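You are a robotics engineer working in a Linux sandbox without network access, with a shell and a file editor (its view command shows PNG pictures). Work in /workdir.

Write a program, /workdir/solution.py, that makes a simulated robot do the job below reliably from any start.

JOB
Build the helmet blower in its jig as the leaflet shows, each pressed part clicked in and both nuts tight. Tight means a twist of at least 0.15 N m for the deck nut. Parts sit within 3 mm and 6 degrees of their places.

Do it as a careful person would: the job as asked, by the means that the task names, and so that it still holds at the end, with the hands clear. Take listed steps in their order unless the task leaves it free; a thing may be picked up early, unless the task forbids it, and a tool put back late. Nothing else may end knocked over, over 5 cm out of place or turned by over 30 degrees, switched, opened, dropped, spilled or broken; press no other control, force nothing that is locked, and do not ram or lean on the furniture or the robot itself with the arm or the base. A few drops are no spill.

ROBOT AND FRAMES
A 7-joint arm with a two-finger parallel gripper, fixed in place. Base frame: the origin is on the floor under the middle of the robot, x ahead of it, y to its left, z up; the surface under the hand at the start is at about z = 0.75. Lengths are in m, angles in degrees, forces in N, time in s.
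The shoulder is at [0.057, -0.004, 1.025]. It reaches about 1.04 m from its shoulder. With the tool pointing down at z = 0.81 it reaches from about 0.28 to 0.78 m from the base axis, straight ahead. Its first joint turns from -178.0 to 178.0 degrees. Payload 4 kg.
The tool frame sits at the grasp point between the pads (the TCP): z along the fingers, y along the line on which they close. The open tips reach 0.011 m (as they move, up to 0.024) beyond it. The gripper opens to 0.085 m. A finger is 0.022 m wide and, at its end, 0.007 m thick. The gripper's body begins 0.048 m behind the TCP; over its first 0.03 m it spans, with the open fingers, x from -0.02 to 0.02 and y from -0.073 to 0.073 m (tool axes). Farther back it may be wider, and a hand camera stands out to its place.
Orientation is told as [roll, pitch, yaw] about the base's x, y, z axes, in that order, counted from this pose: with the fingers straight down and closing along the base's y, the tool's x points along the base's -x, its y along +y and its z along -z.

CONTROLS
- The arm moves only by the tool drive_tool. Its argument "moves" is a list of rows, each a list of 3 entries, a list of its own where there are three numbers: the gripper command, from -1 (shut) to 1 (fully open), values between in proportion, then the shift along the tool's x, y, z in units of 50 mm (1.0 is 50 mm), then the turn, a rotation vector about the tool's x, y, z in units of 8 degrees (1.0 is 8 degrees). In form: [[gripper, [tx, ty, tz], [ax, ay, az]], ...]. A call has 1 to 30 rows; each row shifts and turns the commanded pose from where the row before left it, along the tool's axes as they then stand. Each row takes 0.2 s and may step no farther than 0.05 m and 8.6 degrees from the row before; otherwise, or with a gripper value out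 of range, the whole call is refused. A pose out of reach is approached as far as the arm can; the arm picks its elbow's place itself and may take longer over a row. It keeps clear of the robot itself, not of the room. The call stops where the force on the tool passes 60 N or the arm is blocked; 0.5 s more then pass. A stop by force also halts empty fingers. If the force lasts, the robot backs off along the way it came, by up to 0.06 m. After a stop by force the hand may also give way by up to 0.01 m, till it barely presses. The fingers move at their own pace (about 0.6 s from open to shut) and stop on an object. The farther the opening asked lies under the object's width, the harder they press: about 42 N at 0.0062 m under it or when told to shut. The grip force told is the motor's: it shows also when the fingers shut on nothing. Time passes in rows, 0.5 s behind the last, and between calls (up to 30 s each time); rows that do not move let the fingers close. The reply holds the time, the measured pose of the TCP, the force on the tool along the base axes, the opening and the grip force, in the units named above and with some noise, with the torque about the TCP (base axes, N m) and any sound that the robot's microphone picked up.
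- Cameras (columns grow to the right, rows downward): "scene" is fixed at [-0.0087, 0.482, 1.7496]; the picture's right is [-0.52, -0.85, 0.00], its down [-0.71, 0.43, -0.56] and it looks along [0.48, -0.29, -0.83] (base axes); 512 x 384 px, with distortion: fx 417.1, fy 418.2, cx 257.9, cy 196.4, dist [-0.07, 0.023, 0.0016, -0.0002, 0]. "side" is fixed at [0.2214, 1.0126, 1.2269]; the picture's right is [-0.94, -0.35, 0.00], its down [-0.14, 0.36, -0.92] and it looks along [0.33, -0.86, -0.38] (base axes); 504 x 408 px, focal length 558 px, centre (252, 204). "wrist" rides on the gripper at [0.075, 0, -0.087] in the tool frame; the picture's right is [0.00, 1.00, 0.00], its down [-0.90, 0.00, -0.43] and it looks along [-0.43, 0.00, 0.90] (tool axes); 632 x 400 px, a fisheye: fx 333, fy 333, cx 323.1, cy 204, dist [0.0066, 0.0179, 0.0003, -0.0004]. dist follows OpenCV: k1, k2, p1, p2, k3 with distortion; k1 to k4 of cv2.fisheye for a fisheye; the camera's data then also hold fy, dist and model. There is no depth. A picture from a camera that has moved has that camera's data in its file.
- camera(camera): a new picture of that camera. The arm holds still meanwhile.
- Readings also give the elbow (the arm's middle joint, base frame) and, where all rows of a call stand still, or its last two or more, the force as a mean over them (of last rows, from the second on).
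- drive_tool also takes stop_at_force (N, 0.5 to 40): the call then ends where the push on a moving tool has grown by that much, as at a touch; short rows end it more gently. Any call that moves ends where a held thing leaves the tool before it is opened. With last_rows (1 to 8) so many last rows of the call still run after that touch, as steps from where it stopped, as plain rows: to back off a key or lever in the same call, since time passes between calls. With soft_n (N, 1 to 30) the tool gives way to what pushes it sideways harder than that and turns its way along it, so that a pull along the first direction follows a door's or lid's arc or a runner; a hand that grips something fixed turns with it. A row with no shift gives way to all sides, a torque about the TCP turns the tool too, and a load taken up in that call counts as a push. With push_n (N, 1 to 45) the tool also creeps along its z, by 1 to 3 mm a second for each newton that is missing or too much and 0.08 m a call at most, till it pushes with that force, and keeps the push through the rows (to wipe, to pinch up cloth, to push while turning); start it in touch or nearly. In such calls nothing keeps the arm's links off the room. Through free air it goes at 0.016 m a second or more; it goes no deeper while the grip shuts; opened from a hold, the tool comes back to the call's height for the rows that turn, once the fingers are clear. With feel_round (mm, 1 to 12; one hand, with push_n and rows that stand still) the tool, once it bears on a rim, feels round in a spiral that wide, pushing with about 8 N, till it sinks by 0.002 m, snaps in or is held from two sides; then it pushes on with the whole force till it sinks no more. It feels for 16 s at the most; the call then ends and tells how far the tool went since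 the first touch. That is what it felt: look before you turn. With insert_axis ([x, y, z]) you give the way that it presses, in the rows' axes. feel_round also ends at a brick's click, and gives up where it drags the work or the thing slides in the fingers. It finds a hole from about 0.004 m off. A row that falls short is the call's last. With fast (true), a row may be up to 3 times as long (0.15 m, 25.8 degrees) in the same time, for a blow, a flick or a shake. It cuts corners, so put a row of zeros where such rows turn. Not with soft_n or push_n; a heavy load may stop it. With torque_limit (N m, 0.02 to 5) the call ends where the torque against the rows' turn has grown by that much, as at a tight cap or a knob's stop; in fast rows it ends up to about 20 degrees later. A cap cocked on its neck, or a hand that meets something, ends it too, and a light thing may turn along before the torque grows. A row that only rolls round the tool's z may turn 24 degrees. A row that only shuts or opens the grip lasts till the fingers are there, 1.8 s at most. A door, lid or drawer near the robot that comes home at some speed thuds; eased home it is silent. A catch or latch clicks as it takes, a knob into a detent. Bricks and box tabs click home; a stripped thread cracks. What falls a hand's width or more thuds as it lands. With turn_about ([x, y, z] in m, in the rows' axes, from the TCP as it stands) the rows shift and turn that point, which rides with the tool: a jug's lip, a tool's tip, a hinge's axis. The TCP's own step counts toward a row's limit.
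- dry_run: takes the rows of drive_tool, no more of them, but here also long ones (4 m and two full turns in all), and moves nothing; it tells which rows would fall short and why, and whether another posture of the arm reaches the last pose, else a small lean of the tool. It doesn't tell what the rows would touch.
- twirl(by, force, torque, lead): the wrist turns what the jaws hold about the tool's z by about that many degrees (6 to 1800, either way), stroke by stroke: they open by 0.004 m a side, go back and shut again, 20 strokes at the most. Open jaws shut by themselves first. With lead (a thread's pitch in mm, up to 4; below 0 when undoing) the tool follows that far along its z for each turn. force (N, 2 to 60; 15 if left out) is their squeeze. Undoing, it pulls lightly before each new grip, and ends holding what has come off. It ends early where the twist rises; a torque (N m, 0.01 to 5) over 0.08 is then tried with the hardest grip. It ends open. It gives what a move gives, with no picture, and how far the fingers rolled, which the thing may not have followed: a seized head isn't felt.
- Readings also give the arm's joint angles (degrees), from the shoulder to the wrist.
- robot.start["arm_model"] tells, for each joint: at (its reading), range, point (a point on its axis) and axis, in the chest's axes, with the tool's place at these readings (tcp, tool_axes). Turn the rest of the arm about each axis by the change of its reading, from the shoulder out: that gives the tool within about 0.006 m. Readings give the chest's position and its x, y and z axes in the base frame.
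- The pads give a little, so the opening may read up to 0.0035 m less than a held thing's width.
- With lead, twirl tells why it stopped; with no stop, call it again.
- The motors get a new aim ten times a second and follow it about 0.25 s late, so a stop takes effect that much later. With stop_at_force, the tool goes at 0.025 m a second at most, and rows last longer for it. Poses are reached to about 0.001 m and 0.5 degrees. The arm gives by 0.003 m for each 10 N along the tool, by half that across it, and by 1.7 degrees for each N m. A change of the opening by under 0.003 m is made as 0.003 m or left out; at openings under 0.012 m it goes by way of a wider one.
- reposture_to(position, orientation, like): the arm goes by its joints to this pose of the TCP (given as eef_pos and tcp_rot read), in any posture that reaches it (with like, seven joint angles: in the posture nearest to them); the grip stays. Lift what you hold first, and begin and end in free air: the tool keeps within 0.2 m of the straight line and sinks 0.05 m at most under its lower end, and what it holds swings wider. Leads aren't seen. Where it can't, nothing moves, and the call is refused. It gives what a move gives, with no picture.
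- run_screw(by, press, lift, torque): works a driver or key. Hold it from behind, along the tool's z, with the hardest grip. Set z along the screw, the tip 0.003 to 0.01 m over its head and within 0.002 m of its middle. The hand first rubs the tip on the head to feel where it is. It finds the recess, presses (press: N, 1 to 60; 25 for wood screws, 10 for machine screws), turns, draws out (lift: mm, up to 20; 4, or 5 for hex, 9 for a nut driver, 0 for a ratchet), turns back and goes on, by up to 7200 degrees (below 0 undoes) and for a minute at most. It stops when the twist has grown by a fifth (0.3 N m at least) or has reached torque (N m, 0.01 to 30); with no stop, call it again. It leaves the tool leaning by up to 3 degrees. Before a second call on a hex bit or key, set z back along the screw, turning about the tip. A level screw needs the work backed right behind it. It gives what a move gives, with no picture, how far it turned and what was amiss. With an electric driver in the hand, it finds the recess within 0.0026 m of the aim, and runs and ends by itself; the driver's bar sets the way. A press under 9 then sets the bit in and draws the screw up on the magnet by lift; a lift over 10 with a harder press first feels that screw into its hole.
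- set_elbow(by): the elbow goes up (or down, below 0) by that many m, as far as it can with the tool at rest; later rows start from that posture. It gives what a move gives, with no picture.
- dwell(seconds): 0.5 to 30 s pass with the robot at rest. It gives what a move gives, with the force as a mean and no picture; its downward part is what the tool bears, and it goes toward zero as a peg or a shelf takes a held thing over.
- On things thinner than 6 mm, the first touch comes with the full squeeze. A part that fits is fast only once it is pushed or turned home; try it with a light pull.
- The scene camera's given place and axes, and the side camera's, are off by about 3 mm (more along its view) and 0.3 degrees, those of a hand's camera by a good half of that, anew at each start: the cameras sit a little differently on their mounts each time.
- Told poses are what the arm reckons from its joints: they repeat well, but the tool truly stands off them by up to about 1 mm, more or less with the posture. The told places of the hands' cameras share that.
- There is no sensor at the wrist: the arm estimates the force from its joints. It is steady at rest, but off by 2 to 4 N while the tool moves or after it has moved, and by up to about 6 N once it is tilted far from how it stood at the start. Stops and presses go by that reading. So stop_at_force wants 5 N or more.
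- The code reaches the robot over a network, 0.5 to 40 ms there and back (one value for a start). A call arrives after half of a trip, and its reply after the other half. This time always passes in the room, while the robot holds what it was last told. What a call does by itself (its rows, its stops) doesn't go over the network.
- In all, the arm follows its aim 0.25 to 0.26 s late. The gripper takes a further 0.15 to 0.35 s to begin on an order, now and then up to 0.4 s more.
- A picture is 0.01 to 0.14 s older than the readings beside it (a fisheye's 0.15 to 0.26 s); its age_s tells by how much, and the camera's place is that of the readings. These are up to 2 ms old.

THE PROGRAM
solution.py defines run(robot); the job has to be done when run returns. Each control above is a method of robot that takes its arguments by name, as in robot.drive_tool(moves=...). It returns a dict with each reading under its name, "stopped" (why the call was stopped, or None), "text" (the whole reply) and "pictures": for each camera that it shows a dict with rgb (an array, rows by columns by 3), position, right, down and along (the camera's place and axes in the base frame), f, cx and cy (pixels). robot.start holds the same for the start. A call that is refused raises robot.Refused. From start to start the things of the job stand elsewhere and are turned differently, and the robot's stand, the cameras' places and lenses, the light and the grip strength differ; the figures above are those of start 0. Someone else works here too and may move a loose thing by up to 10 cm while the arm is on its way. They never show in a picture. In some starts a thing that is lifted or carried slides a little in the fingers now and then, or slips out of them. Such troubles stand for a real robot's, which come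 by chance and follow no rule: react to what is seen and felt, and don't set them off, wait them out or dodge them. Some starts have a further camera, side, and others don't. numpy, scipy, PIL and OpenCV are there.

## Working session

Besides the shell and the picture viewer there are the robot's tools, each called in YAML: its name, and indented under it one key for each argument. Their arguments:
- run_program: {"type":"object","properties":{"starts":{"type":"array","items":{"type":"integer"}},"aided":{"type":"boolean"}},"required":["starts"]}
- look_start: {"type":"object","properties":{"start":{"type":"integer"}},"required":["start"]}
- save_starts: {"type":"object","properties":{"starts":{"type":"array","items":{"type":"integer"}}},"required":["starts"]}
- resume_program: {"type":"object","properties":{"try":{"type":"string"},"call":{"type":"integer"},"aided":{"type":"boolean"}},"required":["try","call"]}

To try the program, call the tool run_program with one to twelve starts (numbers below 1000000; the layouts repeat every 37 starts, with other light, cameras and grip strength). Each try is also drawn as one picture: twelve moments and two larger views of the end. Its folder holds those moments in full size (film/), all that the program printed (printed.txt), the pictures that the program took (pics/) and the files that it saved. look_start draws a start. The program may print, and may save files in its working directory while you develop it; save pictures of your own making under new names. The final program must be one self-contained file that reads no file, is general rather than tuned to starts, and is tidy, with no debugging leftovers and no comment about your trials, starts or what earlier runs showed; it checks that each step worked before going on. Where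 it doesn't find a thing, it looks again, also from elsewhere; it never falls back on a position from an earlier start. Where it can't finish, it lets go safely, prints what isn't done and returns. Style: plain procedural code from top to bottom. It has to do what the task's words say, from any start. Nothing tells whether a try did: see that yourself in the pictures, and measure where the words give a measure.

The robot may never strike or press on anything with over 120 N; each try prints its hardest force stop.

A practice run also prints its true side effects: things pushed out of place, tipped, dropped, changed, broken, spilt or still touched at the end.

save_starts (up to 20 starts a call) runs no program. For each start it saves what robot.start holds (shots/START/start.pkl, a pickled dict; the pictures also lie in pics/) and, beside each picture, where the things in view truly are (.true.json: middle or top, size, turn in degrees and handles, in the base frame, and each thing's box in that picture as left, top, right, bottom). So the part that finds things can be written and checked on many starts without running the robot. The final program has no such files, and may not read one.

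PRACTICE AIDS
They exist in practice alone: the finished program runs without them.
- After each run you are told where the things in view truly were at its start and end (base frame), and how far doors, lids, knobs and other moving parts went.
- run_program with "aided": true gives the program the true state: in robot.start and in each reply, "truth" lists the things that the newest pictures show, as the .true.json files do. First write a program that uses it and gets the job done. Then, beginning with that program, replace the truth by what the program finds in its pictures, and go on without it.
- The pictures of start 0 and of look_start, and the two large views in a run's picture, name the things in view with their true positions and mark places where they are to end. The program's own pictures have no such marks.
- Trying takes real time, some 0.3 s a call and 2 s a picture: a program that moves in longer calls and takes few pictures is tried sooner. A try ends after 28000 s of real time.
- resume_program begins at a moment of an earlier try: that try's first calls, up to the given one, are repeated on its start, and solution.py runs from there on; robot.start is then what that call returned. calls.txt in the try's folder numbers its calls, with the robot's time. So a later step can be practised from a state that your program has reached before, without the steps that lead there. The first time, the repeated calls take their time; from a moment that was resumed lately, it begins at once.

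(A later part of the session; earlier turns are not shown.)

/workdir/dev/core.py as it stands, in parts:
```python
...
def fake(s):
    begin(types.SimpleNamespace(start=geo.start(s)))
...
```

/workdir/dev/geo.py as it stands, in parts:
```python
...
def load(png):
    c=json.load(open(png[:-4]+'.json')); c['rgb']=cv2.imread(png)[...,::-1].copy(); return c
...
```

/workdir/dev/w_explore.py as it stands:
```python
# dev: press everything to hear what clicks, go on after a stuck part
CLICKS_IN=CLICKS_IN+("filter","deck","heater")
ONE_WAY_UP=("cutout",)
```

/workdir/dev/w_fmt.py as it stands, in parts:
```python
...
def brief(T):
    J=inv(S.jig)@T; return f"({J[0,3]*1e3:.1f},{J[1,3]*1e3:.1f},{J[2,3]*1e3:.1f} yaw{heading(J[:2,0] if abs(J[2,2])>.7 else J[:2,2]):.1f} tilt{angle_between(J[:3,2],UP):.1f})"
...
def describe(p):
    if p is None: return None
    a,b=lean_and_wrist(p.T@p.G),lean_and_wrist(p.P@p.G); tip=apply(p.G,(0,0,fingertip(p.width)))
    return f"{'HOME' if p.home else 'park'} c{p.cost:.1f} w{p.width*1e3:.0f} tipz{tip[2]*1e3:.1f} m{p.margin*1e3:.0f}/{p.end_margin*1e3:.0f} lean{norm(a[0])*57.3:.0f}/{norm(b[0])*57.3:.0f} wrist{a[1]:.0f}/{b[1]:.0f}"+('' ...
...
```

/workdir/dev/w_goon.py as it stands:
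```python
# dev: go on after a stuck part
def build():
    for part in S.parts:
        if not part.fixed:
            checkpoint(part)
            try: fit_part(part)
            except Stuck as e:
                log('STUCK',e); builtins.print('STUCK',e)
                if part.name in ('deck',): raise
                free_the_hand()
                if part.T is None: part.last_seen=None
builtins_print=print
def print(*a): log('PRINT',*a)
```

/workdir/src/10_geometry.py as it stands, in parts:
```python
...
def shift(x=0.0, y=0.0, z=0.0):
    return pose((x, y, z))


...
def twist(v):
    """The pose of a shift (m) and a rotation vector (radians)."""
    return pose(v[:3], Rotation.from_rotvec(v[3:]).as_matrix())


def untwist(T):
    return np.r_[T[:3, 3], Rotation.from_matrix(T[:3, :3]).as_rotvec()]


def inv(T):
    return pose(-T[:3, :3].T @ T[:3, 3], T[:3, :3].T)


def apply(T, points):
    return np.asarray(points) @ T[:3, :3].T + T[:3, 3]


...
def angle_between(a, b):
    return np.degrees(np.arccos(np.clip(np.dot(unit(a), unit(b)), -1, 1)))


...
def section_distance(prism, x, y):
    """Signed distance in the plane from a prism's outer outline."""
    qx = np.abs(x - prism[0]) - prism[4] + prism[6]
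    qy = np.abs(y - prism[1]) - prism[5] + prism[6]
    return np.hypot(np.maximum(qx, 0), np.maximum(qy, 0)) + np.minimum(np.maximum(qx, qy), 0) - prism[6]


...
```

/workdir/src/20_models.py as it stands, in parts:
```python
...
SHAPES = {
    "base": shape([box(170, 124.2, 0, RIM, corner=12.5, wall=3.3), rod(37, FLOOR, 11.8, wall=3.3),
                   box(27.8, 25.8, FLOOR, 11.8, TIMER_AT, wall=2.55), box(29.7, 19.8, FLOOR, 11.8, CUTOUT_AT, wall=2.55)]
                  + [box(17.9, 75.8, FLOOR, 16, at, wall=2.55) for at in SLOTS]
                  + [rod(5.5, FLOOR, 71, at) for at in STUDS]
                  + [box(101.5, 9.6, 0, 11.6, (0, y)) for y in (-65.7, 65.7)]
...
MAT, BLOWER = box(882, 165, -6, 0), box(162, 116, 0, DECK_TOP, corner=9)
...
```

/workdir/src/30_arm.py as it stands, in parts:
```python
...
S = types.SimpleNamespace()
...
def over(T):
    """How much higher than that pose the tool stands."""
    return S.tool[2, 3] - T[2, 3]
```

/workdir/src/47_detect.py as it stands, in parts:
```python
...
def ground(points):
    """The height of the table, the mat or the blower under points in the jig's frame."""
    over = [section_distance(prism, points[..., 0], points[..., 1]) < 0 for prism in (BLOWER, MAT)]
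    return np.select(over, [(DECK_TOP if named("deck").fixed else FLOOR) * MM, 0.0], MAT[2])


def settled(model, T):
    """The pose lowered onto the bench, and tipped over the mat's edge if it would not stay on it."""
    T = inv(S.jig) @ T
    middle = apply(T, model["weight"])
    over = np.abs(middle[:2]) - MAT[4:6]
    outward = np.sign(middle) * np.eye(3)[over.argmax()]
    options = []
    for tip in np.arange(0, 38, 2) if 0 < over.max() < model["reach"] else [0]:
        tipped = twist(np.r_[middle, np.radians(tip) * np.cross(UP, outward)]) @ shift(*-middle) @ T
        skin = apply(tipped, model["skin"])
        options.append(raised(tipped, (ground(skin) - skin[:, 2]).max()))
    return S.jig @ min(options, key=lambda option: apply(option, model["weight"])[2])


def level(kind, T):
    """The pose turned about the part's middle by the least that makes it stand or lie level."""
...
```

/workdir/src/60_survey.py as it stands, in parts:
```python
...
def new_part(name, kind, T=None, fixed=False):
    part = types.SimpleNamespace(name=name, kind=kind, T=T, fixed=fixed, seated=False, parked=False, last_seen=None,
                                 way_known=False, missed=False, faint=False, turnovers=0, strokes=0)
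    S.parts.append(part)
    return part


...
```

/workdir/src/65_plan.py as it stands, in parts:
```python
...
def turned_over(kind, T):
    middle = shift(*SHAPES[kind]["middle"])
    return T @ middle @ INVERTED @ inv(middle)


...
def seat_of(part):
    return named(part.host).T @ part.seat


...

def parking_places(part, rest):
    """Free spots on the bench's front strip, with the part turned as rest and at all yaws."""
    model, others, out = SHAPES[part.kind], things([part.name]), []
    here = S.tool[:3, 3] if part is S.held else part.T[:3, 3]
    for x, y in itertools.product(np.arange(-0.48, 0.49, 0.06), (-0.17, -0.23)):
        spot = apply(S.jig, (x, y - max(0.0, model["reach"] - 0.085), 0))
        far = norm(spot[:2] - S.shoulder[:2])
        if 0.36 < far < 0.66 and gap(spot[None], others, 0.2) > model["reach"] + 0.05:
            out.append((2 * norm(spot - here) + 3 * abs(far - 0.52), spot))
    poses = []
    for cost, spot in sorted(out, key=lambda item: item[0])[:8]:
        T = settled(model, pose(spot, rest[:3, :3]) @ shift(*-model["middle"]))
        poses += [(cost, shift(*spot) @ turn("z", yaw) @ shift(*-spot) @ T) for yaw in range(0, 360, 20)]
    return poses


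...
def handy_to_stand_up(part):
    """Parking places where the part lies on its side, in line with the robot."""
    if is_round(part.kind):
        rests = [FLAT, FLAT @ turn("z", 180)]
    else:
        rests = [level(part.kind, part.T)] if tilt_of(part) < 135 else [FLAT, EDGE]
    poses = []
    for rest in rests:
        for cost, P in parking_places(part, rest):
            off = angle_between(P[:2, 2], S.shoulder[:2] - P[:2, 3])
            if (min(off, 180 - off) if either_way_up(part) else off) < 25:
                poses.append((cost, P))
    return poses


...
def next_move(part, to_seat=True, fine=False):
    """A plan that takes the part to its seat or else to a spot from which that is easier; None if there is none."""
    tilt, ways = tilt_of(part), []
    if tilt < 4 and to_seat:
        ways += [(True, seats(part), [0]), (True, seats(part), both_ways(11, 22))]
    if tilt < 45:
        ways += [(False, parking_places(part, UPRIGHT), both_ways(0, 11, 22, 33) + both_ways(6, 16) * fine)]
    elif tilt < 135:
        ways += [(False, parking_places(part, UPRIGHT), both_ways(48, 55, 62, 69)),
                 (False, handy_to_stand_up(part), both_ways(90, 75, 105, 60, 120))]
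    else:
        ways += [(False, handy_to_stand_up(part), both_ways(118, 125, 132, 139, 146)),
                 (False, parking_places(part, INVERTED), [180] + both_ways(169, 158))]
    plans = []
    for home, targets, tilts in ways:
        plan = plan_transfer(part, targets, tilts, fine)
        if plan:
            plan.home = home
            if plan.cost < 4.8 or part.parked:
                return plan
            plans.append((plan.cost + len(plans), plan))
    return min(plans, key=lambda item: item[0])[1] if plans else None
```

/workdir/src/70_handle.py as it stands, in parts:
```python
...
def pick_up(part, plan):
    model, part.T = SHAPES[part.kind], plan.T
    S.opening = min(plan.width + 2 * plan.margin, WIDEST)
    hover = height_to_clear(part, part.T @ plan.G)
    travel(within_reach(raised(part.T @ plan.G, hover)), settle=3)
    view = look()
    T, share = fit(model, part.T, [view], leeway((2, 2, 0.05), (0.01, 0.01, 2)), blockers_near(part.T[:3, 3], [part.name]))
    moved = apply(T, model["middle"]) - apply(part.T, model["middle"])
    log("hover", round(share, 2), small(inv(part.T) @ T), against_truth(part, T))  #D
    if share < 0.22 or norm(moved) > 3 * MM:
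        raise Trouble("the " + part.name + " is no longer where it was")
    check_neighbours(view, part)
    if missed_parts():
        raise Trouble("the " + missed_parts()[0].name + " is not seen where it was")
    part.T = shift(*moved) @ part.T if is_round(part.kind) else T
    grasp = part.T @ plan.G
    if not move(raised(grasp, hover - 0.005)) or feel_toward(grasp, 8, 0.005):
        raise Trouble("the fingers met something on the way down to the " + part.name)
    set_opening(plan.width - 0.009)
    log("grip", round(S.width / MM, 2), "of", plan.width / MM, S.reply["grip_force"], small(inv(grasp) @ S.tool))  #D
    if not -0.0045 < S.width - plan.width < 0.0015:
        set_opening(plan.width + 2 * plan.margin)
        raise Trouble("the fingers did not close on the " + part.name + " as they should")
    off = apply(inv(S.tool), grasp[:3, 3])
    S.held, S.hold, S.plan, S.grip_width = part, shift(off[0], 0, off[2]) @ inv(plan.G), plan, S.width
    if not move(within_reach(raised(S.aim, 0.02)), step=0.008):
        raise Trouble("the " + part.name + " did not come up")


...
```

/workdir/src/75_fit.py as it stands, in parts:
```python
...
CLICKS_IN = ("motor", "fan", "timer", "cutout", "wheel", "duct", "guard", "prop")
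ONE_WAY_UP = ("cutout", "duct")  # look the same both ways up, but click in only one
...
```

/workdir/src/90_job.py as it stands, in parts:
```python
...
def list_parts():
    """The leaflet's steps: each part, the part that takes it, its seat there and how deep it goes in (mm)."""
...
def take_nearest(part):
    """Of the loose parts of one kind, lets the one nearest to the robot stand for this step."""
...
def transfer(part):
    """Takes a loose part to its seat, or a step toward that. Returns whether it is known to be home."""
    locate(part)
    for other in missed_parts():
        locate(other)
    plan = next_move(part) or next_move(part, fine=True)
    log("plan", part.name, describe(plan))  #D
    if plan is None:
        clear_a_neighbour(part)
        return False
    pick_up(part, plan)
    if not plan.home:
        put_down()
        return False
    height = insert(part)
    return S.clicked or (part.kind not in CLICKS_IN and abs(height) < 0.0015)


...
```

```bash
cd /workdir && python3 - <<'EOF'
def sub(path, old, new):
    s=open(path).read(); assert s.count(old)==1,(path,old,s.count(old)); open(path,'w').write(s.replace(old,new))
p='src/47_detect.py'
sub(p,'''    over = [section_distance(prism, points[..., 0], points[..., 1]) < 0 for prism in (BLOWER, MAT)]
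    return np.select(over,''','''    within = [section_distance(prism, points[..., 0], points[..., 1]) < 0 for prism in (BLOWER, MAT)]
    return np.select(within,''')
sub(p,'''    over = np.abs(middle[:2]) - MAT[4:6]
    outward = np.sign(middle) * np.eye(3)[over.argmax()]''','''    beyond = np.abs(middle[:2]) - MAT[4:6]
    outward = np.sign(middle) * np.eye(3)[beyond.argmax()]''')
sub(p,'if 0 < over.max() < model','if 0 < beyond.max() < model')
sub('src/70_handle.py','''    off = apply(inv(S.tool), grasp[:3, 3])
    S.held, S.hold, S.plan, S.grip_width = part, shift(off[0], 0, off[2]) @ inv(plan.G), plan, S.width
''','''    along_pads = untwist(inv(S.tool) @ grasp) * [1, 0, 1, 0, 1, 0]
    S.held, S.hold, S.plan, S.grip_width = part, twist(along_pads) @ inv(plan.G), plan, S.width
''')
sub('src/90_job.py','''    return S.clicked or (part.kind not in CLICKS_IN and abs(height) < 0.0015)''','''    return S.clicked if part.kind in CLICKS_IN else part.kind != "nut" and abs(height) < 0.0015''')
EOF
cat > dev/t7.py <<'EOF'
# offline: turn an inverted cutout / duct over
exec(open('/workdir/dev/core.py').read())
s=sys.argv[1]
fake(int(s)); S.jig,S.mount=np.load(f'/workdir/runs/008_start{s}/calib.npy')
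list_parts(); new_part('base','base',S.jig,True)
for n,k,T in pickle.load(open(f'/workdir/tmp/parts{s}.pkl','rb'))[1:]:
    q=next(p for p in S.parts if p.kind==k and p.T is None); F=settled(SHAPES[k],level(k,T)); q.T=F if angle_between(F[2,:3],T[2,:3])<5 else T
for p in S.parts[:-1]:
    take_nearest(p)
    if p.kind in ONE_WAY_UP: p.T=turned_over(p.kind,seat_of(p)); p.way_known=True
    for i in range(6):
        t0=time.time(); was=brief(p.T); plan=next_move(p) or next_move(p,fine=True)
        if p.kind in ONE_WAY_UP or plan is None or len(sys.argv)>2: print(' ',p.name,was,describe(plan),f'{time.time()-t0:.1f}s')
        if plan is None: break
        p.T=plan.P; p.parked=True
        if plan.home: break
    p.T=seat_of(p); p.fixed=True
EOF
(timeout 400 python3 dev/t7.py 0 v > tmp/o0.txt 2>&1 &) ; timeout 400 python3 dev/t7.py 15; sleep 5; cat tmp/o0.txt
```

```text
  cutout (-30.0,-44.0,31.7 yaw180.0 tilt180.0) park c1.7 w24 tipz16.0 m5/5 lean0/0 wrist-1/9 to(-60.0,-170.0,21.7 yaw-164.9 tilt180.0) 1.7s
  cutout (-60.0,-170.0,21.7 yaw-164.9 tilt180.0) park c3.5 w14 tipz12.0 m5/5 lean41/49 wrist101/-21 to(67.9,-158.6,5.7 yaw-124.9 tilt90.0) 1.7s
  cutout (67.9,-158.6,5.7 yaw-124.9 tilt90.0) park c2.0 w14 tipz16.6 m5/5 lean15/15 wrist-22/-2 to(63.6,-156.6,5.7 yaw-104.9 tilt90.0) 1.7s
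  cutout (63.6,-156.6,5.7 yaw-104.9 tilt90.0) park c2.0 w14 tipz11.4 m5/5 lean15/15 wrist-2/-2 to(63.6,-156.6,5.7 yaw-104.9 tilt90.0) 1.4s
  cutout (63.6,-156.6,5.7 yaw-104.9 tilt90.0) park c2.0 w14 tipz11.4 m5/5 lean15/15 wrist-2/-2 to(63.6,-156.6,5.7 yaw-104.9 tilt90.0) 1.3s
  cutout (63.6,-156.6,5.7 yaw-104.9 tilt90.0) park c2.0 w14 tipz11.4 m5/5 lean15/15 wrist-2/-2 to(63.6,-156.6,5.7 yaw-104.9 tilt90.0) 1.3s
  duct (0.0,0.0,152.0 yaw180.0 tilt180.0) park c2.5 w57 tipz39.1 m5/5 lean41/49 wrist2/6 to(131.5,-126.5,22.5 yaw-104.9 tilt90.0) 2.9s
  duct (131.5,-126.5,22.5 yaw-104.9 tilt90.0) park c6.2 w57 tipz49.1 m5/5 lean26/69 wrist5/-73 to(180.0,-170.0,-6.0 yaw90.1 tilt0.0) 3.8s
  duct (180.0,-170.0,-6.0 yaw90.1 tilt0.0) HOME c0.6 w57 tipz60.0 m5/5 lean0/0 wrist-1/2 0.2s
  motor (139.4,-45.5,0.0 yaw-0.0 tilt0.0) HOME c1.2 w30 tipz11.5 m5/5 lean0/0 wrist1/28 1.2s
  fan (214.9,-42.2,0.0 yaw-0.0 tilt0.0) HOME c2.6 w18 tipz13.8 m5/5 lean0/0 wrist-5/-2 2.6s
  right filter (134.9,40.0,0.0 yaw0.2 tilt0.0) HOME c0.7 w70 tipz23.0 m5/5 lean0/0 wrist-77/-83 0.2s
  left filter (179.9,40.2,0.0 yaw-0.1 tilt0.0) HOME c0.7 w70 tipz23.0 m5/5 lean0/0 wrist-72/79 0.2s
  timer (375.0,-96.3,9.8 yaw124.7 tilt90.0) park c3.7 w22 tipz17.8 m5/5 lean21/69 wrist-104/-84 to(480.0,-230.0,-6.0 yaw-150.2 tilt0.0) 3.1s
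  timer (480.0,-230.0,-6.0 yaw-150.2 tilt0.0) HOME c0.7 w22 tipz20.0 m5/5 lean0/0 wrist-87/2 0.3s
  cutout (-30.0,-44.0,31.7 yaw-180.0 tilt180.0) park c1.8 w24 tipz16.0 m5/5 lean0/0 wrist-7/-2 to(-360.0,-170.0,21.7 yaw-130.2 tilt180.0) 2.5s
  cutout (-360.0,-170.0,21.7 yaw-130.2 tilt180.0) park c3.3 w14 tipz4.0 m5/5 lean48/42 wrist90/6 to(-312.0,-223.0,5.7 yaw-30.2 tilt90.0) 1.7s
  cutout (-312.0,-223.0,5.7 yaw-30.2 tilt90.0) park c1.8 w14 tipz16.6 m5/5 lean15/15 wrist6/4 to(-432.0,-163.0,5.7 yaw-30.2 tilt90.0) 2.6s
  cutout (-432.0,-163.0,5.7 yaw-30.2 tilt90.0) park c2.3 w14 tipz16.0 m5/5 lean42/48 wrist4/-60 to(-420.0,-230.0,-6.0 yaw-90.2 tilt0.0) 1.2s
  cutout (-420.0,-230.0,-6.0 yaw-90.2 tilt0.0) HOME c0.9 w24 tipz17.0 m5/5 lean0/0 wrist28/-7 0.2s
  deck (-208.3,-49.8,0.0 yaw-103.0 tilt0.0) HOME c1.5 w50 tipz46.0 m5/5 lean0/0 wrist-72/58 0.7s
  right nut (-333.5,-27.6,0.0 yaw0.1 tilt0.0) HOME c2.4 w22 tipz4.0 m5/5 lean0/0 wrist-9/-41 1.3s
  left nut (-452.6,-43.0,-6.0 yaw-0.1 tilt0.0) HOME c3.5 w22 tipz7.1 m5/5 lean11/11 wrist41/51 8.3s
  timer wheel (416.8,-19.0,0.0 yaw0.0 tilt0.0) HOME c2.6 w23 tipz3.7 m5/5 lean0/0 wrist12/2 1.0s
  heater ring (239.8,39.6,0.0 yaw0.0 tilt0.0) HOME c1.5 w42 tipz19.0 m5/5 lean0/0 wrist-21/-2 0.9s
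  duct (-0.0,-0.0,152.0 yaw-180.0 tilt180.0) park c2.6 w57 tipz39.1 m5/5 lean41/49 wrist28/18 to(-278.9,-147.4,22.4 yaw-30.2 tilt90.0) 2.9s
  duct (-278.9,-147.4,22.4 yaw-30.2 tilt90.0) park c3.9 w57 tipz19.1 m5/5 lean21/69 wrist18/86 to(-420.0,-230.0,-6.0 yaw-0.2 tilt0.0) 2.2s
  duct (-420.0,-230.0,-6.0 yaw-0.2 tilt0.0) HOME c0.6 w57 tipz60.0 m5/5 lean0/0 wrist-2/-2 0.1s
  guard (429.4,-83.1,-0.6 yaw35.9 tilt10.0) park c1.6 w57 tipz5.8 m5/5 lean10/0 wrist48/4 to(420.0,-170.0,-6.0 yaw-13.8 tilt0.0) 2.1s
  guard (420.0,-170.0,-6.0 yaw-13.8 tilt0.0) HOME c2.2 w57 tipz10.8 m5/5 lean0/0 wrist-5/-2 1.6s
  prop 1 (-335.6,8.9,0.0 yaw0.0 tilt0.0) HOME c2.8 w18 tipz73.9 m5/5 lean0/0 wrist-7/6 0.1s
  prop 2 (-390.4,8.7,0.0 yaw0.0 tilt0.0) HOME c2.8 w18 tipz73.9 m5/5 lean0/0 wrist4/5 0.1s
  prop 3 (-335.7,59.0,0.0 yaw-0.0 tilt0.0) HOME c2.8 w18 tipz73.9 m5/5 lean0/0 wrist-4/7 0.1s
  prop 4 (-390.4,58.9,0.0 yaw0.0 tilt0.0) HOME c2.8 w18 tipz73.9 m5/5 lean0/0 wrist7/3 0.1s
```

```bash
cd /workdir && python3 - <<'EOF'
def sub(path, old, new):
    s=open(path).read(); assert s.count(old)==1,(path,old,s.count(old)); open(path,'w').write(s.replace(old,new))
p='src/65_plan.py'
sub(p,'def parking_places(part, rest):','def parking_places(part, rest, nearest=0.36):')
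sub(p,'if 0.36 < far < 0.66 and','if nearest < far < 0.66 and')
sub(p,'for cost, P in parking_places(part, rest):\n            off','for cost, P in parking_places(part, rest, 0.49):\n            off')
EOF
(timeout 400 python3 dev/t7.py 0  > tmp/o0.txt 2>&1 &) ; timeout 400 python3 dev/t7.py 15; sleep 8; cat tmp/o0.txt; python3 dev/build.py w_fmt.py w_log.py w_goon.py w_explore.py
```

```text
  cutout (-30.0,-44.0,31.7 yaw180.0 tilt180.0) park c1.7 w24 tipz16.0 m5/5 lean0/0 wrist-1/9 to(-60.0,-170.0,21.7 yaw-164.9 tilt180.0) 2.5s
  cutout (-60.0,-170.0,21.7 yaw-164.9 tilt180.0) park c3.7 w14 tipz12.0 m5/5 lean55/35 wrist102/21 to(-372.6,-164.2,5.7 yaw-24.9 tilt90.0) 1.4s
  cutout (-372.6,-164.2,5.7 yaw-24.9 tilt90.0) park c2.2 w14 tipz16.0 m5/5 lean42/48 wrist23/60 to(-360.0,-170.0,-6.0 yaw15.1 tilt0.0) 0.9s
  cutout (-360.0,-170.0,-6.0 yaw15.1 tilt0.0) HOME c0.9 w24 tipz17.0 m5/5 lean0/0 wrist-28/-1 0.3s
  duct (0.0,0.0,152.0 yaw180.0 tilt180.0) park c2.8 w57 tipz36.9 m5/5 lean55/35 wrist17/2 to(-391.9,-138.3,22.5 yaw-44.9 tilt90.0) 3.2s
  duct (-391.9,-138.3,22.5 yaw-44.9 tilt90.0) park c2.1 w57 tipz22.0 m5/5 lean42/48 wrist2/67 to(-420.0,-170.0,-6.0 yaw-49.9 tilt0.0) 1.0s
  duct (-420.0,-170.0,-6.0 yaw-49.9 tilt0.0) HOME c0.6 w57 tipz60.0 m5/5 lean0/0 wrist7/2 0.2s
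  cutout (-30.0,-44.0,31.7 yaw-180.0 tilt180.0) park c1.8 w24 tipz16.0 m5/5 lean0/0 wrist-7/-2 to(-360.0,-170.0,21.7 yaw-130.2 tilt180.0) 2.2s
  cutout (-360.0,-170.0,21.7 yaw-130.2 tilt180.0) park c0.7 w24 tipz20.0 m5/5 lean0/0 wrist-2/-6 to(-420.0,-170.0,21.7 yaw-130.2 tilt180.0) 2.1s
  cutout (-420.0,-170.0,21.7 yaw-130.2 tilt180.0) park c2.8 w14 tipz12.0 m5/5 lean55/35 wrist86/-22 to(-428.9,-219.4,5.7 yaw-50.2 tilt90.0) 2.2s
  cutout (-428.9,-219.4,5.7 yaw-50.2 tilt90.0) park c2.2 w14 tipz16.0 m5/5 lean42/48 wrist-23/-60 to(-420.0,-230.0,-6.0 yaw-90.2 tilt0.0) 1.0s
  cutout (-420.0,-230.0,-6.0 yaw-90.2 tilt0.0) HOME c0.9 w24 tipz17.0 m5/5 lean0/0 wrist28/-7 0.3s
  duct (-0.0,-0.0,152.0 yaw-180.0 tilt180.0) park c3.0 w57 tipz36.9 m5/5 lean55/35 wrist43/-2 to(-458.9,-207.4,22.4 yaw-30.2 tilt90.0) 2.5s
  duct (-458.9,-207.4,22.4 yaw-30.2 tilt90.0) park c2.2 w57 tipz22.0 m5/5 lean42/48 wrist-2/67 to(-420.0,-230.0,-6.0 yaw-5.2 tilt0.0) 1.0s
  duct (-420.0,-230.0,-6.0 yaw-5.2 tilt0.0) HOME c0.6 w57 tipz60.0 m5/5 lean0/0 wrist-7/-2 0.1s
1879 lines
```

```bash
cd /workdir && sed -i 's/parking_places(part, INVERTED), \[180\]/parking_places(part, INVERTED, 0.49), [180]/' src/65_plan.py && python3 dev/build.py w_fmt.py w_log.py w_goon.py w_explore.py
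```

```text
1879 lines
```

run_program:
  starts: [44,51,53,54,55,57,58,60,61,62,64,65]
  aided: true

```text
start 44: the program ran to its end; ended at 1582 s after 836 calls; force stops 0; side effects: none; picture: runs/012_start44/film.png
truly, at the start (base frame, m): air filter middle [0.387, -0.479, 0.78], turned -135.0 degrees; air filter middle [0.355, -0.51, 0.78], turned -135.0 degrees; blower deck middle [0.605, -0.204, 0.785], turned -135.0 degrees; heater ring middle [0.306, -0.541, 0.771], turned 75.0 degrees; fan motor middle [0.301, -0.411, 0.771], turned -53.0 degrees; fan middle [0.272, -0.478, 0.767], turned -135.0 degrees; thermal cutout middle [0.352, -0.431, 0.763], turned -110.0 degrees; timer middle [0.089, -0.62, 0.765], turned 108.0 degrees; deck nut middle [0.697, 0.02, 0.756], turned -31.0 degrees; deck nut middle [0.383, -0.163, 0.756], turned 176.0 degrees; air duct middle [0.204, -0.549, 0.784], turned -11.0 degrees; nozzle guard middle [0.208, -0.697, 0.774], turned 135.0 degrees; timer wheel middle [0.148, -0.646, 0.763], turned 3.0 degrees; liner prop middle [0.697, -0.124, 0.798], turned -135.0 degrees; liner prop middle [0.732, -0.159, 0.798], turned -135.0 degrees; liner prop middle [0.735, -0.085, 0.798], turned -135.0 degrees
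truly, at the end (base frame, m): air filter middle [0.404, -0.406, 0.784], turned -135.0 degrees; air filter middle [0.505, -0.305, 0.784], turned 45.0 degrees; blower deck middle [0.454, -0.354, 0.803], turned -135.0 degrees; heater ring middle [0.454, -0.354, 0.833], turned 91.0 degrees; fan motor middle [0.454, -0.356, 0.781], turned -150.0 degrees; fan middle [0.454, -0.356, 0.802], turned -122.0 degrees; thermal cutout middle [0.444, -0.303, 0.774], turned -135.0 degrees; timer middle [0.402, -0.346, 0.794], turned -134.0 degrees; deck nut middle [0.491, -0.319, 0.824], turned 20.0 degrees; deck nut middle [0.418, -0.392, 0.824], turned 124.0 degrees; air duct middle [0.454, -0.354, 0.863], turned 7.0 degrees; nozzle guard middle [0.454, -0.354, 0.918], turned 165.0 degrees; timer wheel middle [0.402, -0.346, 0.826], turned 18.0 degrees; liner prop middle [0.439, -0.437, 0.861], turned -165.0 degrees; liner prop middle [0.372, -0.371, 0.861], turned -167.0 degrees; liner prop middle [0.537, -0.338, 0.861], turned -151.0 degrees

start 51: the program ran to its end; ended at 2243 s after 1287 calls; force stops 0; side effects: none; picture: runs/012_start51/film.png
truly, at the start (base frame, m): air filter middle [0.562, -0.065, 0.78], turned -90.0 degrees; air filter middle [0.562, -0.11, 0.78], turned -90.0 degrees; blower deck middle [0.522, 0.283, 0.785], turned -90.0 degrees; heater ring middle [0.562, -0.17, 0.771], turned -90.0 degrees; fan motor middle [0.477, -0.07, 0.777], turned -90.0 degrees; fan middle [0.459, -0.126, 0.767], turned -179.0 degrees; thermal cutout middle [0.456, -0.23, 0.763], turned 116.0 degrees; timer middle [0.492, -0.35, 0.766], turned -173.0 degrees; deck nut middle [0.451, 0.521, 0.759], turned -60.0 degrees; deck nut middle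 [0.427, 0.351, 0.756], turned 162.0 degrees; air duct middle [0.562, -0.25, 0.801], turned -90.0 degrees; nozzle guard middle [0.562, -0.335, 0.774], turned -90.0 degrees; timer wheel middle [0.444, -0.318, 0.763], turned 138.0 degrees; liner prop middle [0.53, 0.405, 0.798], turned -90.0 degrees; liner prop middle [0.58, 0.405, 0.798], turned -90.0 degrees; liner prop middle [0.53, 0.46, 0.798], turned -90.0 degrees
truly, at the end (base frame, m): air filter middle [0.523, -0.001, 0.784], turned 90.0 degrees; air filter middle [0.523, 0.142, 0.784], turned 90.0 degrees; blower deck middle [0.522, 0.071, 0.803], turned -90.0 degrees; heater ring middle [0.523, 0.071, 0.833], turned -30.0 degrees; fan motor middle [0.514, 0.046, 0.775], turned -22.0 degrees; fan middle [0.525, 0.076, 0.778], turned -138.0 degrees; thermal cutout middle [0.479, 0.1, 0.774], turned 90.0 degrees; timer middle [0.479, 0.04, 0.795], turned -90.0 degrees; deck nut middle [0.451, 0.521, 0.759], turned -61.0 degrees; deck nut middle [0.552, 0.045, 0.828], turned 143.0 degrees; air duct middle [0.522, 0.071, 0.863], turned -44.0 degrees; nozzle guard middle [0.522, 0.071, 0.919], turned -36.0 degrees; timer wheel middle [0.479, 0.04, 0.826], turned -176.0 degrees; liner prop middle [0.57, 0.002, 0.861], turned -134.0 degrees; liner prop middle [0.476, 0.001, 0.861], turned -151.0 degrees; liner prop middle [0.569, 0.142, 0.861], turned -120.0 degrees
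STUCK the motor can not be found
STUCK the fan can not be found
STUCK the right nut does not come tight on the deck
STUCK the motor can not be found

start 53: the program ran to its end; ended at 1170 s after 626 calls; force stops 0; side effects: none; picture: runs/012_start53/film.png
truly, at the start (base frame, m): air filter middle [0.562, -0.065, 0.78], turned -90.0 degrees; air filter middle [0.562, -0.11, 0.78], turned -90.0 degrees; blower deck middle [0.503, 0.286, 0.785], turned -25.0 degrees; heater ring middle [0.591, -0.174, 0.771], turned -93.0 degrees; fan motor middle [0.477, -0.07, 0.777], turned -90.0 degrees; fan middle [0.48, -0.146, 0.767], turned -90.0 degrees; thermal cutout middle [0.477, -0.215, 0.77], turned -90.0 degrees; timer middle [0.477, -0.27, 0.79], turned -90.0 degrees; deck nut middle [0.469, 0.521, 0.756], turned -140.0 degrees; deck nut middle [0.585, 0.518, 0.759], turned -66.0 degrees; air duct middle [0.562, -0.25, 0.801], turned -90.0 degrees; nozzle guard middle [0.562, -0.335, 0.774], turned -90.0 degrees; timer wheel middle [0.463, -0.347, 0.763], turned -138.0 degrees; liner prop middle [0.53, 0.405, 0.798], turned -90.0 degrees; liner prop middle [0.58, 0.405, 0.798], turned -90.0 degrees; liner prop middle [0.53, 0.46, 0.798], turned -90.0 degrees
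truly, at the end (base frame, m): air filter middle [0.522, -0.002, 0.784], turned -90.0 degrees; air filter middle [0.522, 0.14, 0.784], turned 90.0 degrees; blower deck middle [0.522, 0.07, 0.803], turned -90.0 degrees; heater ring middle [0.522, 0.071, 0.833], turned -90.0 degrees; fan motor middle [0.523, 0.069, 0.781], turned -45.0 degrees; fan middle [0.523, 0.069, 0.802], turned -60.0 degrees; thermal cutout middle [0.479, 0.099, 0.774], turned -90.0 degrees; timer middle [0.479, 0.039, 0.794], turned -90.0 degrees; deck nut middle [0.523, 0.017, 0.824], turned 170.0 degrees; deck nut middle [0.523, 0.121, 0.824], turned -87.0 degrees; air duct middle [0.522, 0.07, 0.863], turned -46.0 degrees; nozzle guard middle [0.522, 0.07, 0.918], turned -45.0 degrees; timer wheel middle [0.479, 0.039, 0.826], turned -63.0 degrees; liner prop middle [0.569, 0.0, 0.861], turned -135.0 degrees; liner prop middle [0.475, 0.0, 0.861], turned -135.0 degrees; liner prop middle [0.569, 0.14, 0.861], turned -120.0 degrees

start 54: the program ran to its end; ended at 1339 s after 706 calls; force stops 0; side effects: none; picture: runs/012_start54/film.png
truly, at the start (base frame, m): air filter middle [0.316, -0.62, 0.78], turned -135.0 degrees; air filter middle [0.284, -0.652, 0.78], turned -135.0 degrees; blower deck middle [0.511, -0.361, 0.785], turned 137.0 degrees; heater ring middle [0.242, -0.694, 0.771], turned -135.0 degrees; fan motor middle [0.253, -0.564, 0.777], turned -135.0 degrees; fan middle [0.21, -0.608, 0.767], turned 117.0 degrees; thermal cutout middle [0.171, -0.649, 0.763], turned 137.0 degrees; timer middle [0.034, -0.733, 0.767], turned -11.0 degrees; deck nut middle [0.599, -0.149, 0.759], turned 147.0 degrees; deck nut middle [0.668, -0.169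, 0.762], turned 50.0 degrees; air duct middle [0.185, -0.751, 0.801], turned -135.0 degrees; nozzle guard middle [0.125, -0.811, 0.774], turned -135.0 degrees; timer wheel middle [0.131, -0.711, 0.763], turned -75.0 degrees; liner prop middle [0.626, -0.265, 0.798], turned -135.0 degrees; liner prop middle [0.661, -0.3, 0.798], turned -135.0 degrees; liner prop middle [0.665, -0.226, 0.798], turned -135.0 degrees
truly, at the end (base frame, m): air filter middle [0.333, -0.548, 0.784], turned -135.0 degrees; air filter middle [0.434, -0.447, 0.784], turned -135.0 degrees; blower deck middle [0.384, -0.496, 0.803], turned -135.0 degrees; heater ring middle [0.384, -0.497, 0.833], turned -105.0 degrees; fan motor middle [0.384, -0.497, 0.781], turned -135.0 degrees; fan middle [0.383, -0.497, 0.802], turned 131.0 degrees; thermal cutout middle [0.374, -0.445, 0.774], turned 45.0 degrees; timer middle [0.331, -0.487, 0.794], turned -134.0 degrees; deck nut middle [0.347, -0.534, 0.824], turned 114.0 degrees; deck nut middle [0.42, -0.461, 0.824], turned -1.0 degrees; air duct middle [0.384, -0.496, 0.863], turned -120.0 degrees; nozzle guard middle [0.384, -0.496, 0.918], turned -104.0 degrees; timer wheel middle [0.331, -0.487, 0.826], turned -45.0 degrees; liner prop middle [0.367, -0.579, 0.861], turned -165.0 degrees; liner prop middle [0.301, -0.512, 0.861], turned -163.0 degrees; liner prop middle [0.467, -0.48, 0.861], turned -164.0 degrees

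start 55: the program ran to its end; ended at 1215 s after 657 calls; force stops 0; side effects: none; picture: runs/012_start55/film.png
truly, at the start (base frame, m): air filter middle [0.562, -0.215, 0.78], turned -90.0 degrees; air filter middle [0.562, -0.26, 0.78], turned -90.0 degrees; blower deck middle [0.445, 0.135, 0.785], turned -11.0 degrees; heater ring middle [0.562, -0.32, 0.771], turned -90.0 degrees; fan motor middle [0.477, -0.22, 0.777], turned -90.0 degrees; fan middle [0.459, -0.297, 0.767], turned 175.0 degrees; thermal cutout middle [0.496, -0.357, 0.763], turned -137.0 degrees; timer middle [0.423, -0.523, 0.762], turned -40.0 degrees; deck nut middle [0.486, 0.276, 0.762], turned 8.0 degrees; deck nut middle [0.442, 0.293, 0.762], turned 113.0 degrees; air duct middle [0.562, -0.4, 0.801], turned -90.0 degrees; nozzle guard middle [0.551, -0.529, 0.773], turned 34.0 degrees; timer wheel middle [0.481, -0.503, 0.763], turned 126.0 degrees; liner prop middle [0.53, 0.255, 0.798], turned -90.0 degrees; liner prop middle [0.58, 0.255, 0.798], turned -90.0 degrees; liner prop middle [0.53, 0.31, 0.798], turned -90.0 degrees
truly, at the end (base frame, m): air filter middle [0.523, -0.151, 0.784], turned -90.0 degrees; air filter middle [0.523, -0.008, 0.784], turned -90.0 degrees; blower deck middle [0.522, -0.079, 0.803], turned -90.0 degrees; heater ring middle [0.523, -0.08, 0.833], turned -61.0 degrees; fan motor middle [0.523, -0.079, 0.781], turned -90.0 degrees; fan middle [0.522, -0.08, 0.802], turned -162.0 degrees; thermal cutout middle [0.479, -0.049, 0.774], turned -90.0 degrees; timer middle [0.479, -0.109, 0.794], turned 90.0 degrees; deck nut middle [0.523, -0.027, 0.824], turned -70.0 degrees; deck nut middle [0.523, -0.131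, 0.824], turned 20.0 degrees; air duct middle [0.522, -0.079, 0.863], turned -60.0 degrees; nozzle guard middle [0.522, -0.079, 0.918], turned 120.0 degrees; timer wheel middle [0.479, -0.109, 0.826], turned -159.0 degrees; liner prop middle [0.569, -0.149, 0.861], turned -135.0 degrees; liner prop middle [0.475, -0.149, 0.861], turned -135.0 degrees; liner prop middle [0.57, -0.009, 0.861], turned -120.0 degrees

start 57: the program ran to its end; ended at 1291 s after 676 calls; force stops 0; side effects: none; picture: runs/012_start57/film.png
truly, at the start (base frame, m): air filter middle [0.562, -0.065, 0.78], turned -90.0 degrees; air filter middle [0.562, -0.11, 0.78], turned -90.0 degrees; blower deck middle [0.522, 0.283, 0.785], turned -90.0 degrees; heater ring middle [0.585, -0.172, 0.771], turned -54.0 degrees; fan motor middle [0.49, -0.048, 0.771], turned 75.0 degrees; fan middle [0.464, -0.151, 0.767], turned -75.0 degrees; thermal cutout middle [0.477, -0.215, 0.77], turned -90.0 degrees; timer middle [0.436, -0.051, 0.766], turned -71.0 degrees; deck nut middle [0.564, 0.507, 0.762], turned -87.0 degrees; deck nut middle [0.451, 0.443, 0.762], turned 35.0 degrees; air duct middle [0.562, -0.25, 0.801], turned -90.0 degrees; nozzle guard middle [0.548, -0.342, 0.774], turned -137.0 degrees; timer wheel middle [0.47, -0.286, 0.763], turned 146.0 degrees; liner prop middle [0.53, 0.405, 0.798], turned -90.0 degrees; liner prop middle [0.58, 0.405, 0.798], turned -90.0 degrees; liner prop middle [0.53, 0.46, 0.798], turned -90.0 degrees
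truly, at the end (base frame, m): air filter middle [0.522, -0.001, 0.784], turned -90.0 degrees; air filter middle [0.522, 0.142, 0.784], turned 90.0 degrees; blower deck middle [0.522, 0.071, 0.803], turned -90.0 degrees; heater ring middle [0.523, 0.072, 0.833], turned 22.0 degrees; fan motor middle [0.522, 0.071, 0.781], turned 100.0 degrees; fan middle [0.523, 0.07, 0.802], turned -45.0 degrees; thermal cutout middle [0.478, 0.101, 0.774], turned -90.0 degrees; timer middle [0.478, 0.041, 0.794], turned -90.0 degrees; deck nut middle [0.522, 0.123, 0.824], turned -110.0 degrees; deck nut middle [0.522, 0.019, 0.824], turned 16.0 degrees; air duct middle [0.522, 0.071, 0.863], turned -57.0 degrees; nozzle guard middle [0.522, 0.071, 0.918], turned -89.0 degrees; timer wheel middle [0.479, 0.041, 0.826], turned -166.0 degrees; liner prop middle [0.569, 0.001, 0.861], turned -149.0 degrees; liner prop middle [0.475, 0.002, 0.861], turned -135.0 degrees; liner prop middle [0.57, 0.141, 0.861], turned -134.0 degrees

start 58: the program ran to its end; ended at 1534 s after 799 calls; force stops 0; side effects: none; picture: runs/012_start58/film.png
truly, at the start (base frame, m): air filter middle [0.281, -0.585, 0.78], turned -135.0 degrees; air filter middle [0.249, -0.617, 0.78], turned -135.0 degrees; blower deck middle [0.473, -0.212, 0.785], turned 44.0 degrees; heater ring middle [0.207, -0.659, 0.771], turned -135.0 degrees; fan motor middle [0.224, -0.505, 0.771], turned -149.0 degrees; fan middle [0.156, -0.583, 0.767], turned 145.0 degrees; thermal cutout middle [0.096, -0.653, 0.763], turned -21.0 degrees; timer middle [0.07, -0.616, 0.766], turned -109.0 degrees; deck nut middle [0.504, -0.438, 0.756], turned 123.0 degrees; deck nut middle [0.613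, -0.108, 0.762], turned 59.0 degrees; air duct middle [0.15, -0.716, 0.801], turned -135.0 degrees; nozzle guard middle [0.077, -0.804, 0.774], turned -72.0 degrees; timer wheel middle [0.019, -0.721, 0.763], turned -54.0 degrees; liner prop middle [0.59, -0.23, 0.798], turned -135.0 degrees; liner prop middle [0.626, -0.265, 0.798], turned -135.0 degrees; liner prop middle [0.629, -0.191, 0.798], turned -135.0 degrees
truly, at the end (base frame, m): air filter middle [0.298, -0.513, 0.784], turned -135.0 degrees; air filter middle [0.398, -0.412, 0.784], turned -135.0 degrees; blower deck middle [0.348, -0.461, 0.803], turned -135.0 degrees; heater ring middle [0.348, -0.461, 0.833], turned -104.0 degrees; fan motor middle [0.348, -0.462, 0.781], turned 90.0 degrees; fan middle [0.348, -0.462, 0.802], turned 169.0 degrees; thermal cutout middle [0.338, -0.41, 0.774], turned 45.0 degrees; timer middle [0.296, -0.452, 0.794], turned -135.0 degrees; deck nut middle [0.385, -0.425, 0.824], turned 57.0 degrees; deck nut middle [0.311, -0.499, 0.824], turned -26.0 degrees; air duct middle [0.348, -0.461, 0.863], turned -120.0 degrees; nozzle guard middle [0.348, -0.461, 0.918], turned -45.0 degrees; timer wheel middle [0.296, -0.452, 0.826], turned -10.0 degrees; liner prop middle [0.332, -0.544, 0.861], turned -165.0 degrees; liner prop middle [0.265, -0.477, 0.861], turned -165.0 degrees; liner prop middle [0.431, -0.445, 0.861], turned -163.0 degrees

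start 60: the program ran to its end; ended at 1402 s after 744 calls; force stops 0; side effects: none; picture: runs/012_start60/film.png
truly, at the start (base frame, m): air filter middle [0.357, -0.638, 0.78], turned -148.0 degrees; air filter middle [0.284, -0.652, 0.78], turned -135.0 degrees; blower deck middle [0.484, -0.324, 0.785], turned -70.0 degrees; heater ring middle [0.242, -0.694, 0.771], turned -135.0 degrees; fan motor middle [0.253, -0.564, 0.777], turned -135.0 degrees; fan middle [0.201, -0.619, 0.767], turned -135.0 degrees; thermal cutout middle [0.15, -0.666, 0.77], turned -135.0 degrees; timer middle [0.156, -0.802, 0.766], turned 33.0 degrees; deck nut middle [0.621, -0.126, 0.759], turned 150.0 degrees; deck nut middle [0.703, -0.195, 0.762], turned 171.0 degrees; air duct middle [0.185, -0.751, 0.801], turned -135.0 degrees; nozzle guard middle [0.081, -0.832, 0.772], turned -91.0 degrees; timer wheel middle [0.022, -0.762, 0.762], turned -88.0 degrees; liner prop middle [0.626, -0.265, 0.798], turned -135.0 degrees; liner prop middle [0.661, -0.3, 0.798], turned -135.0 degrees; liner prop middle [0.665, -0.226, 0.798], turned -135.0 degrees
truly, at the end (base frame, m): air filter middle [0.434, -0.447, 0.784], turned -135.0 degrees; air filter middle [0.334, -0.548, 0.784], turned -135.0 degrees; blower deck middle [0.384, -0.497, 0.803], turned -135.0 degrees; heater ring middle [0.384, -0.497, 0.833], turned -121.0 degrees; fan motor middle [0.384, -0.497, 0.781], turned -135.0 degrees; fan middle [0.383, -0.498, 0.802], turned -120.0 degrees; thermal cutout middle [0.374, -0.445, 0.774], turned -135.0 degrees; timer middle [0.331, -0.487, 0.794], turned 44.0 degrees; deck nut middle [0.347, -0.534, 0.824], turned 110.0 degrees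; deck nut middle [0.421, -0.46, 0.824], turned 48.0 degrees; air duct middle [0.384, -0.497, 0.863], turned -119.0 degrees; nozzle guard middle [0.384, -0.497, 0.918], turned -45.0 degrees; timer wheel middle [0.331, -0.487, 0.826], turned -49.0 degrees; liner prop middle [0.367, -0.579, 0.861], turned -165.0 degrees; liner prop middle [0.301, -0.513, 0.861], turned 177.0 degrees; liner prop middle [0.467, -0.481, 0.861], turned -164.0 degrees

start 61: the program ran to its end; ended at 1618 s after 880 calls; force stops 0; side effects: none; picture: runs/012_start61/film.png
truly, at the start (base frame, m): air filter middle [0.316, -0.62, 0.78], turned -135.0 degrees; air filter middle [0.284, -0.652, 0.78], turned -135.0 degrees; blower deck middle [0.494, -0.361, 0.785], turned -43.0 degrees; heater ring middle [0.242, -0.694, 0.771], turned -135.0 degrees; fan motor middle [0.249, -0.544, 0.771], turned 135.0 degrees; fan middle [0.201, -0.619, 0.767], turned -135.0 degrees; thermal cutout middle [0.151, -0.65, 0.763], turned 26.0 degrees; timer middle [0.082, -0.706, 0.766], turned 153.0 degrees; deck nut middle [0.635, -0.147, 0.762], turned 143.0 degrees; deck nut middle [0.713, -0.198, 0.761], turned -10.0 degrees; air duct middle [0.185, -0.751, 0.801], turned -135.0 degrees; nozzle guard middle [0.125, -0.811, 0.774], turned -135.0 degrees; timer wheel middle [0.011, -0.766, 0.757], turned -67.0 degrees; liner prop middle [0.626, -0.265, 0.798], turned -135.0 degrees; liner prop middle [0.661, -0.3, 0.798], turned -135.0 degrees; liner prop middle [0.665, -0.226, 0.798], turned -135.0 degrees
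truly, at the end (base frame, m): air filter middle [0.333, -0.548, 0.784], turned -135.0 degrees; air filter middle [0.434, -0.448, 0.784], turned -135.0 degrees; blower deck middle [0.384, -0.498, 0.803], turned -135.0 degrees; heater ring middle [0.384, -0.499, 0.833], turned -119.0 degrees; fan motor middle [0.384, -0.498, 0.781], turned -148.0 degrees; fan middle [0.383, -0.498, 0.802], turned -119.0 degrees; thermal cutout middle [0.374, -0.445, 0.774], turned -135.0 degrees; timer middle [0.331, -0.488, 0.794], turned -135.0 degrees; deck nut middle [0.347, -0.534, 0.824], turned 67.0 degrees; deck nut middle [0.42, -0.461, 0.824], turned -132.0 degrees; air duct middle [0.384, -0.498, 0.863], turned -121.0 degrees; nozzle guard middle [0.384, -0.498, 0.918], turned -135.0 degrees; timer wheel middle [0.331, -0.488, 0.826], turned -8.0 degrees; liner prop middle [0.367, -0.581, 0.861], turned -165.0 degrees; liner prop middle [0.301, -0.514, 0.861], turned -136.0 degrees; liner prop middle [0.467, -0.482, 0.861], turned -166.0 degrees

start 62: the program ran to its end; ended at 1209 s after 653 calls; force stops 0; side effects: none; picture: runs/012_start62/film.png
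truly, at the start (base frame, m): air filter middle [0.581, -0.196, 0.78], turned -100.0 degrees; air filter middle [0.562, -0.26, 0.78], turned -90.0 degrees; blower deck middle [0.522, 0.133, 0.785], turned -90.0 degrees; heater ring middle [0.562, -0.32, 0.771], turned -90.0 degrees; fan motor middle [0.477, -0.22, 0.777], turned -90.0 degrees; fan middle [0.48, -0.296, 0.767], turned -90.0 degrees; thermal cutout middle [0.477, -0.365, 0.77], turned -90.0 degrees; timer middle [0.43, -0.452, 0.765], turned 128.0 degrees; deck nut middle [0.427, 0.233, 0.756], turned 67.0 degrees; deck nut middle [0.57, 0.365, 0.76], turned -157.0 degrees; air duct middle [0.562, -0.4, 0.801], turned -90.0 degrees; nozzle guard middle [0.552, -0.535, 0.772], turned -136.0 degrees; timer wheel middle [0.477, -0.416, 0.763], turned 73.0 degrees; liner prop middle [0.53, 0.255, 0.798], turned -90.0 degrees; liner prop middle [0.58, 0.255, 0.798], turned -90.0 degrees; liner prop middle [0.53, 0.31, 0.798], turned -90.0 degrees
truly, at the end (base frame, m): air filter middle [0.522, -0.152, 0.784], turned -90.0 degrees; air filter middle [0.522, -0.01, 0.784], turned -90.0 degrees; blower deck middle [0.521, -0.08, 0.803], turned -90.0 degrees; heater ring middle [0.522, -0.081, 0.833], turned -60.0 degrees; fan motor middle [0.522, -0.081, 0.781], turned -90.0 degrees; fan middle [0.522, -0.081, 0.802], turned -74.0 degrees; thermal cutout middle [0.478, -0.051, 0.774], turned -90.0 degrees; timer middle [0.478, -0.111, 0.794], turned 90.0 degrees; deck nut middle [0.522, -0.133, 0.824], turned 6.0 degrees; deck nut middle [0.522, -0.029, 0.824], turned 64.0 degrees; air duct middle [0.521, -0.08, 0.863], turned -60.0 degrees; nozzle guard middle [0.521, -0.08, 0.918], turned -119.0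 degrees; timer wheel middle [0.478, -0.111, 0.826], turned 118.0 degrees; liner prop middle [0.568, -0.15, 0.861], turned -135.0 degrees; liner prop middle [0.474, -0.15, 0.861], turned -135.0 degrees; liner prop middle [0.569, -0.01, 0.861], turned -120.0 degrees

start 64: the program ran to its end; ended at 1241 s after 679 calls; force stops 0; side effects: none; picture: runs/012_start64/film.png
truly, at the start (base frame, m): air filter middle [0.562, -0.115, 0.78], turned -90.0 degrees; air filter middle [0.562, -0.16, 0.78], turned -90.0 degrees; blower deck middle [0.432, 0.233, 0.785], turned 159.0 degrees; heater ring middle [0.562, -0.22, 0.771], turned -90.0 degrees; fan motor middle [0.462, -0.112, 0.771], turned 107.0 degrees; fan middle [0.48, -0.196, 0.767], turned -90.0 degrees; thermal cutout middle [0.477, -0.265, 0.77], turned -90.0 degrees; timer middle [0.492, -0.396, 0.766], turned 150.0 degrees; deck nut middle [0.597, 0.171, 0.762], turned -105.0 degrees; deck nut middle [0.568, 0.463, 0.761], turned 71.0 degrees; air duct middle [0.562, -0.3, 0.801], turned -90.0 degrees; nozzle guard middle [0.562, -0.385, 0.774], turned -90.0 degrees; timer wheel middle [0.43, -0.426, 0.76], turned 101.0 degrees; liner prop middle [0.53, 0.355, 0.798], turned -90.0 degrees; liner prop middle [0.58, 0.355, 0.798], turned -90.0 degrees; liner prop middle [0.53, 0.41, 0.798], turned -90.0 degrees
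truly, at the end (base frame, m): air filter middle [0.523, -0.051, 0.784], turned -90.0 degrees; air filter middle [0.523, 0.091, 0.784], turned 90.0 degrees; blower deck middle [0.522, 0.02, 0.803], turned -90.0 degrees; heater ring middle [0.523, 0.02, 0.833], turned -45.0 degrees; fan motor middle [0.522, 0.02, 0.781], turned -16.0 degrees; fan middle [0.523, 0.019, 0.802], turned -60.0 degrees; thermal cutout middle [0.479, 0.05, 0.774], turned -90.0 degrees; timer middle [0.478, -0.01, 0.794], turned -90.0 degrees; deck nut middle [0.522, -0.032, 0.824], turned -159.0 degrees; deck nut middle [0.523, 0.072, 0.824], turned 20.0 degrees; air duct middle [0.522, 0.02, 0.863], turned -61.0 degrees; nozzle guard middle [0.522, 0.02, 0.918], turned -46.0 degrees; timer wheel middle [0.478, -0.01, 0.826], turned 62.0 degrees; liner prop middle [0.569, -0.05, 0.861], turned -120.0 degrees; liner prop middle [0.475, -0.049, 0.861], turned -121.0 degrees; liner prop middle [0.57, 0.09, 0.861], turned -120.0 degrees

start 65: the program ran to its end; ended at 1275 s after 685 calls; force stops 0; side effects: none; picture: runs/012_start65/film.png
truly, at the start (base frame, m): air filter middle [0.582, -0.095, 0.78], turned 76.0 degrees; air filter middle [0.562, -0.16, 0.78], turned -90.0 degrees; blower deck middle [0.522, 0.233, 0.785], turned -90.0 degrees; heater ring middle [0.562, -0.22, 0.771], turned -90.0 degrees; fan motor middle [0.458, -0.135, 0.771], turned -129.0 degrees; fan middle [0.48, -0.196, 0.767], turned -90.0 degrees; thermal cutout middle [0.494, -0.262, 0.763], turned -168.0 degrees; timer middle [0.44, -0.327, 0.766], turned -30.0 degrees; deck nut middle [0.527, 0.458, 0.762], turned -160.0 degrees; deck nut middle [0.431, 0.169, 0.759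], turned -12.0 degrees; air duct middle [0.562, -0.3, 0.801], turned -90.0 degrees; nozzle guard middle [0.551, -0.427, 0.773], turned -172.0 degrees; timer wheel middle [0.577, -0.355, 0.763], turned -177.0 degrees; liner prop middle [0.53, 0.355, 0.798], turned -90.0 degrees; liner prop middle [0.58, 0.355, 0.798], turned -90.0 degrees; liner prop middle [0.53, 0.41, 0.798], turned -90.0 degrees
truly, at the end (base frame, m): air filter middle [0.523, 0.091, 0.784], turned 90.0 degrees; air filter middle [0.522, -0.051, 0.784], turned -90.0 degrees; blower deck middle [0.522, 0.02, 0.803], turned -90.0 degrees; heater ring middle [0.523, 0.021, 0.833], turned -46.0 degrees; fan motor middle [0.523, 0.02, 0.781], turned -15.0 degrees; fan middle [0.523, 0.02, 0.802], turned -60.0 degrees; thermal cutout middle [0.479, 0.051, 0.774], turned -90.0 degrees; timer middle [0.478, -0.009, 0.794], turned 89.0 degrees; deck nut middle [0.523, 0.072, 0.824], turned -164.0 degrees; deck nut middle [0.522, -0.032, 0.824], turned -59.0 degrees; air duct middle [0.522, 0.02, 0.863], turned -59.0 degrees; nozzle guard middle [0.522, 0.02, 0.918], turned -75.0 degrees; timer wheel middle [0.479, -0.009, 0.826], turned -117.0 degrees; liner prop middle [0.569, -0.05, 0.861], turned -135.0 degrees; liner prop middle [0.475, -0.049, 0.861], turned -121.0 degrees; liner prop middle [0.57, 0.09, 0.861], turned -120.0 degrees
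```

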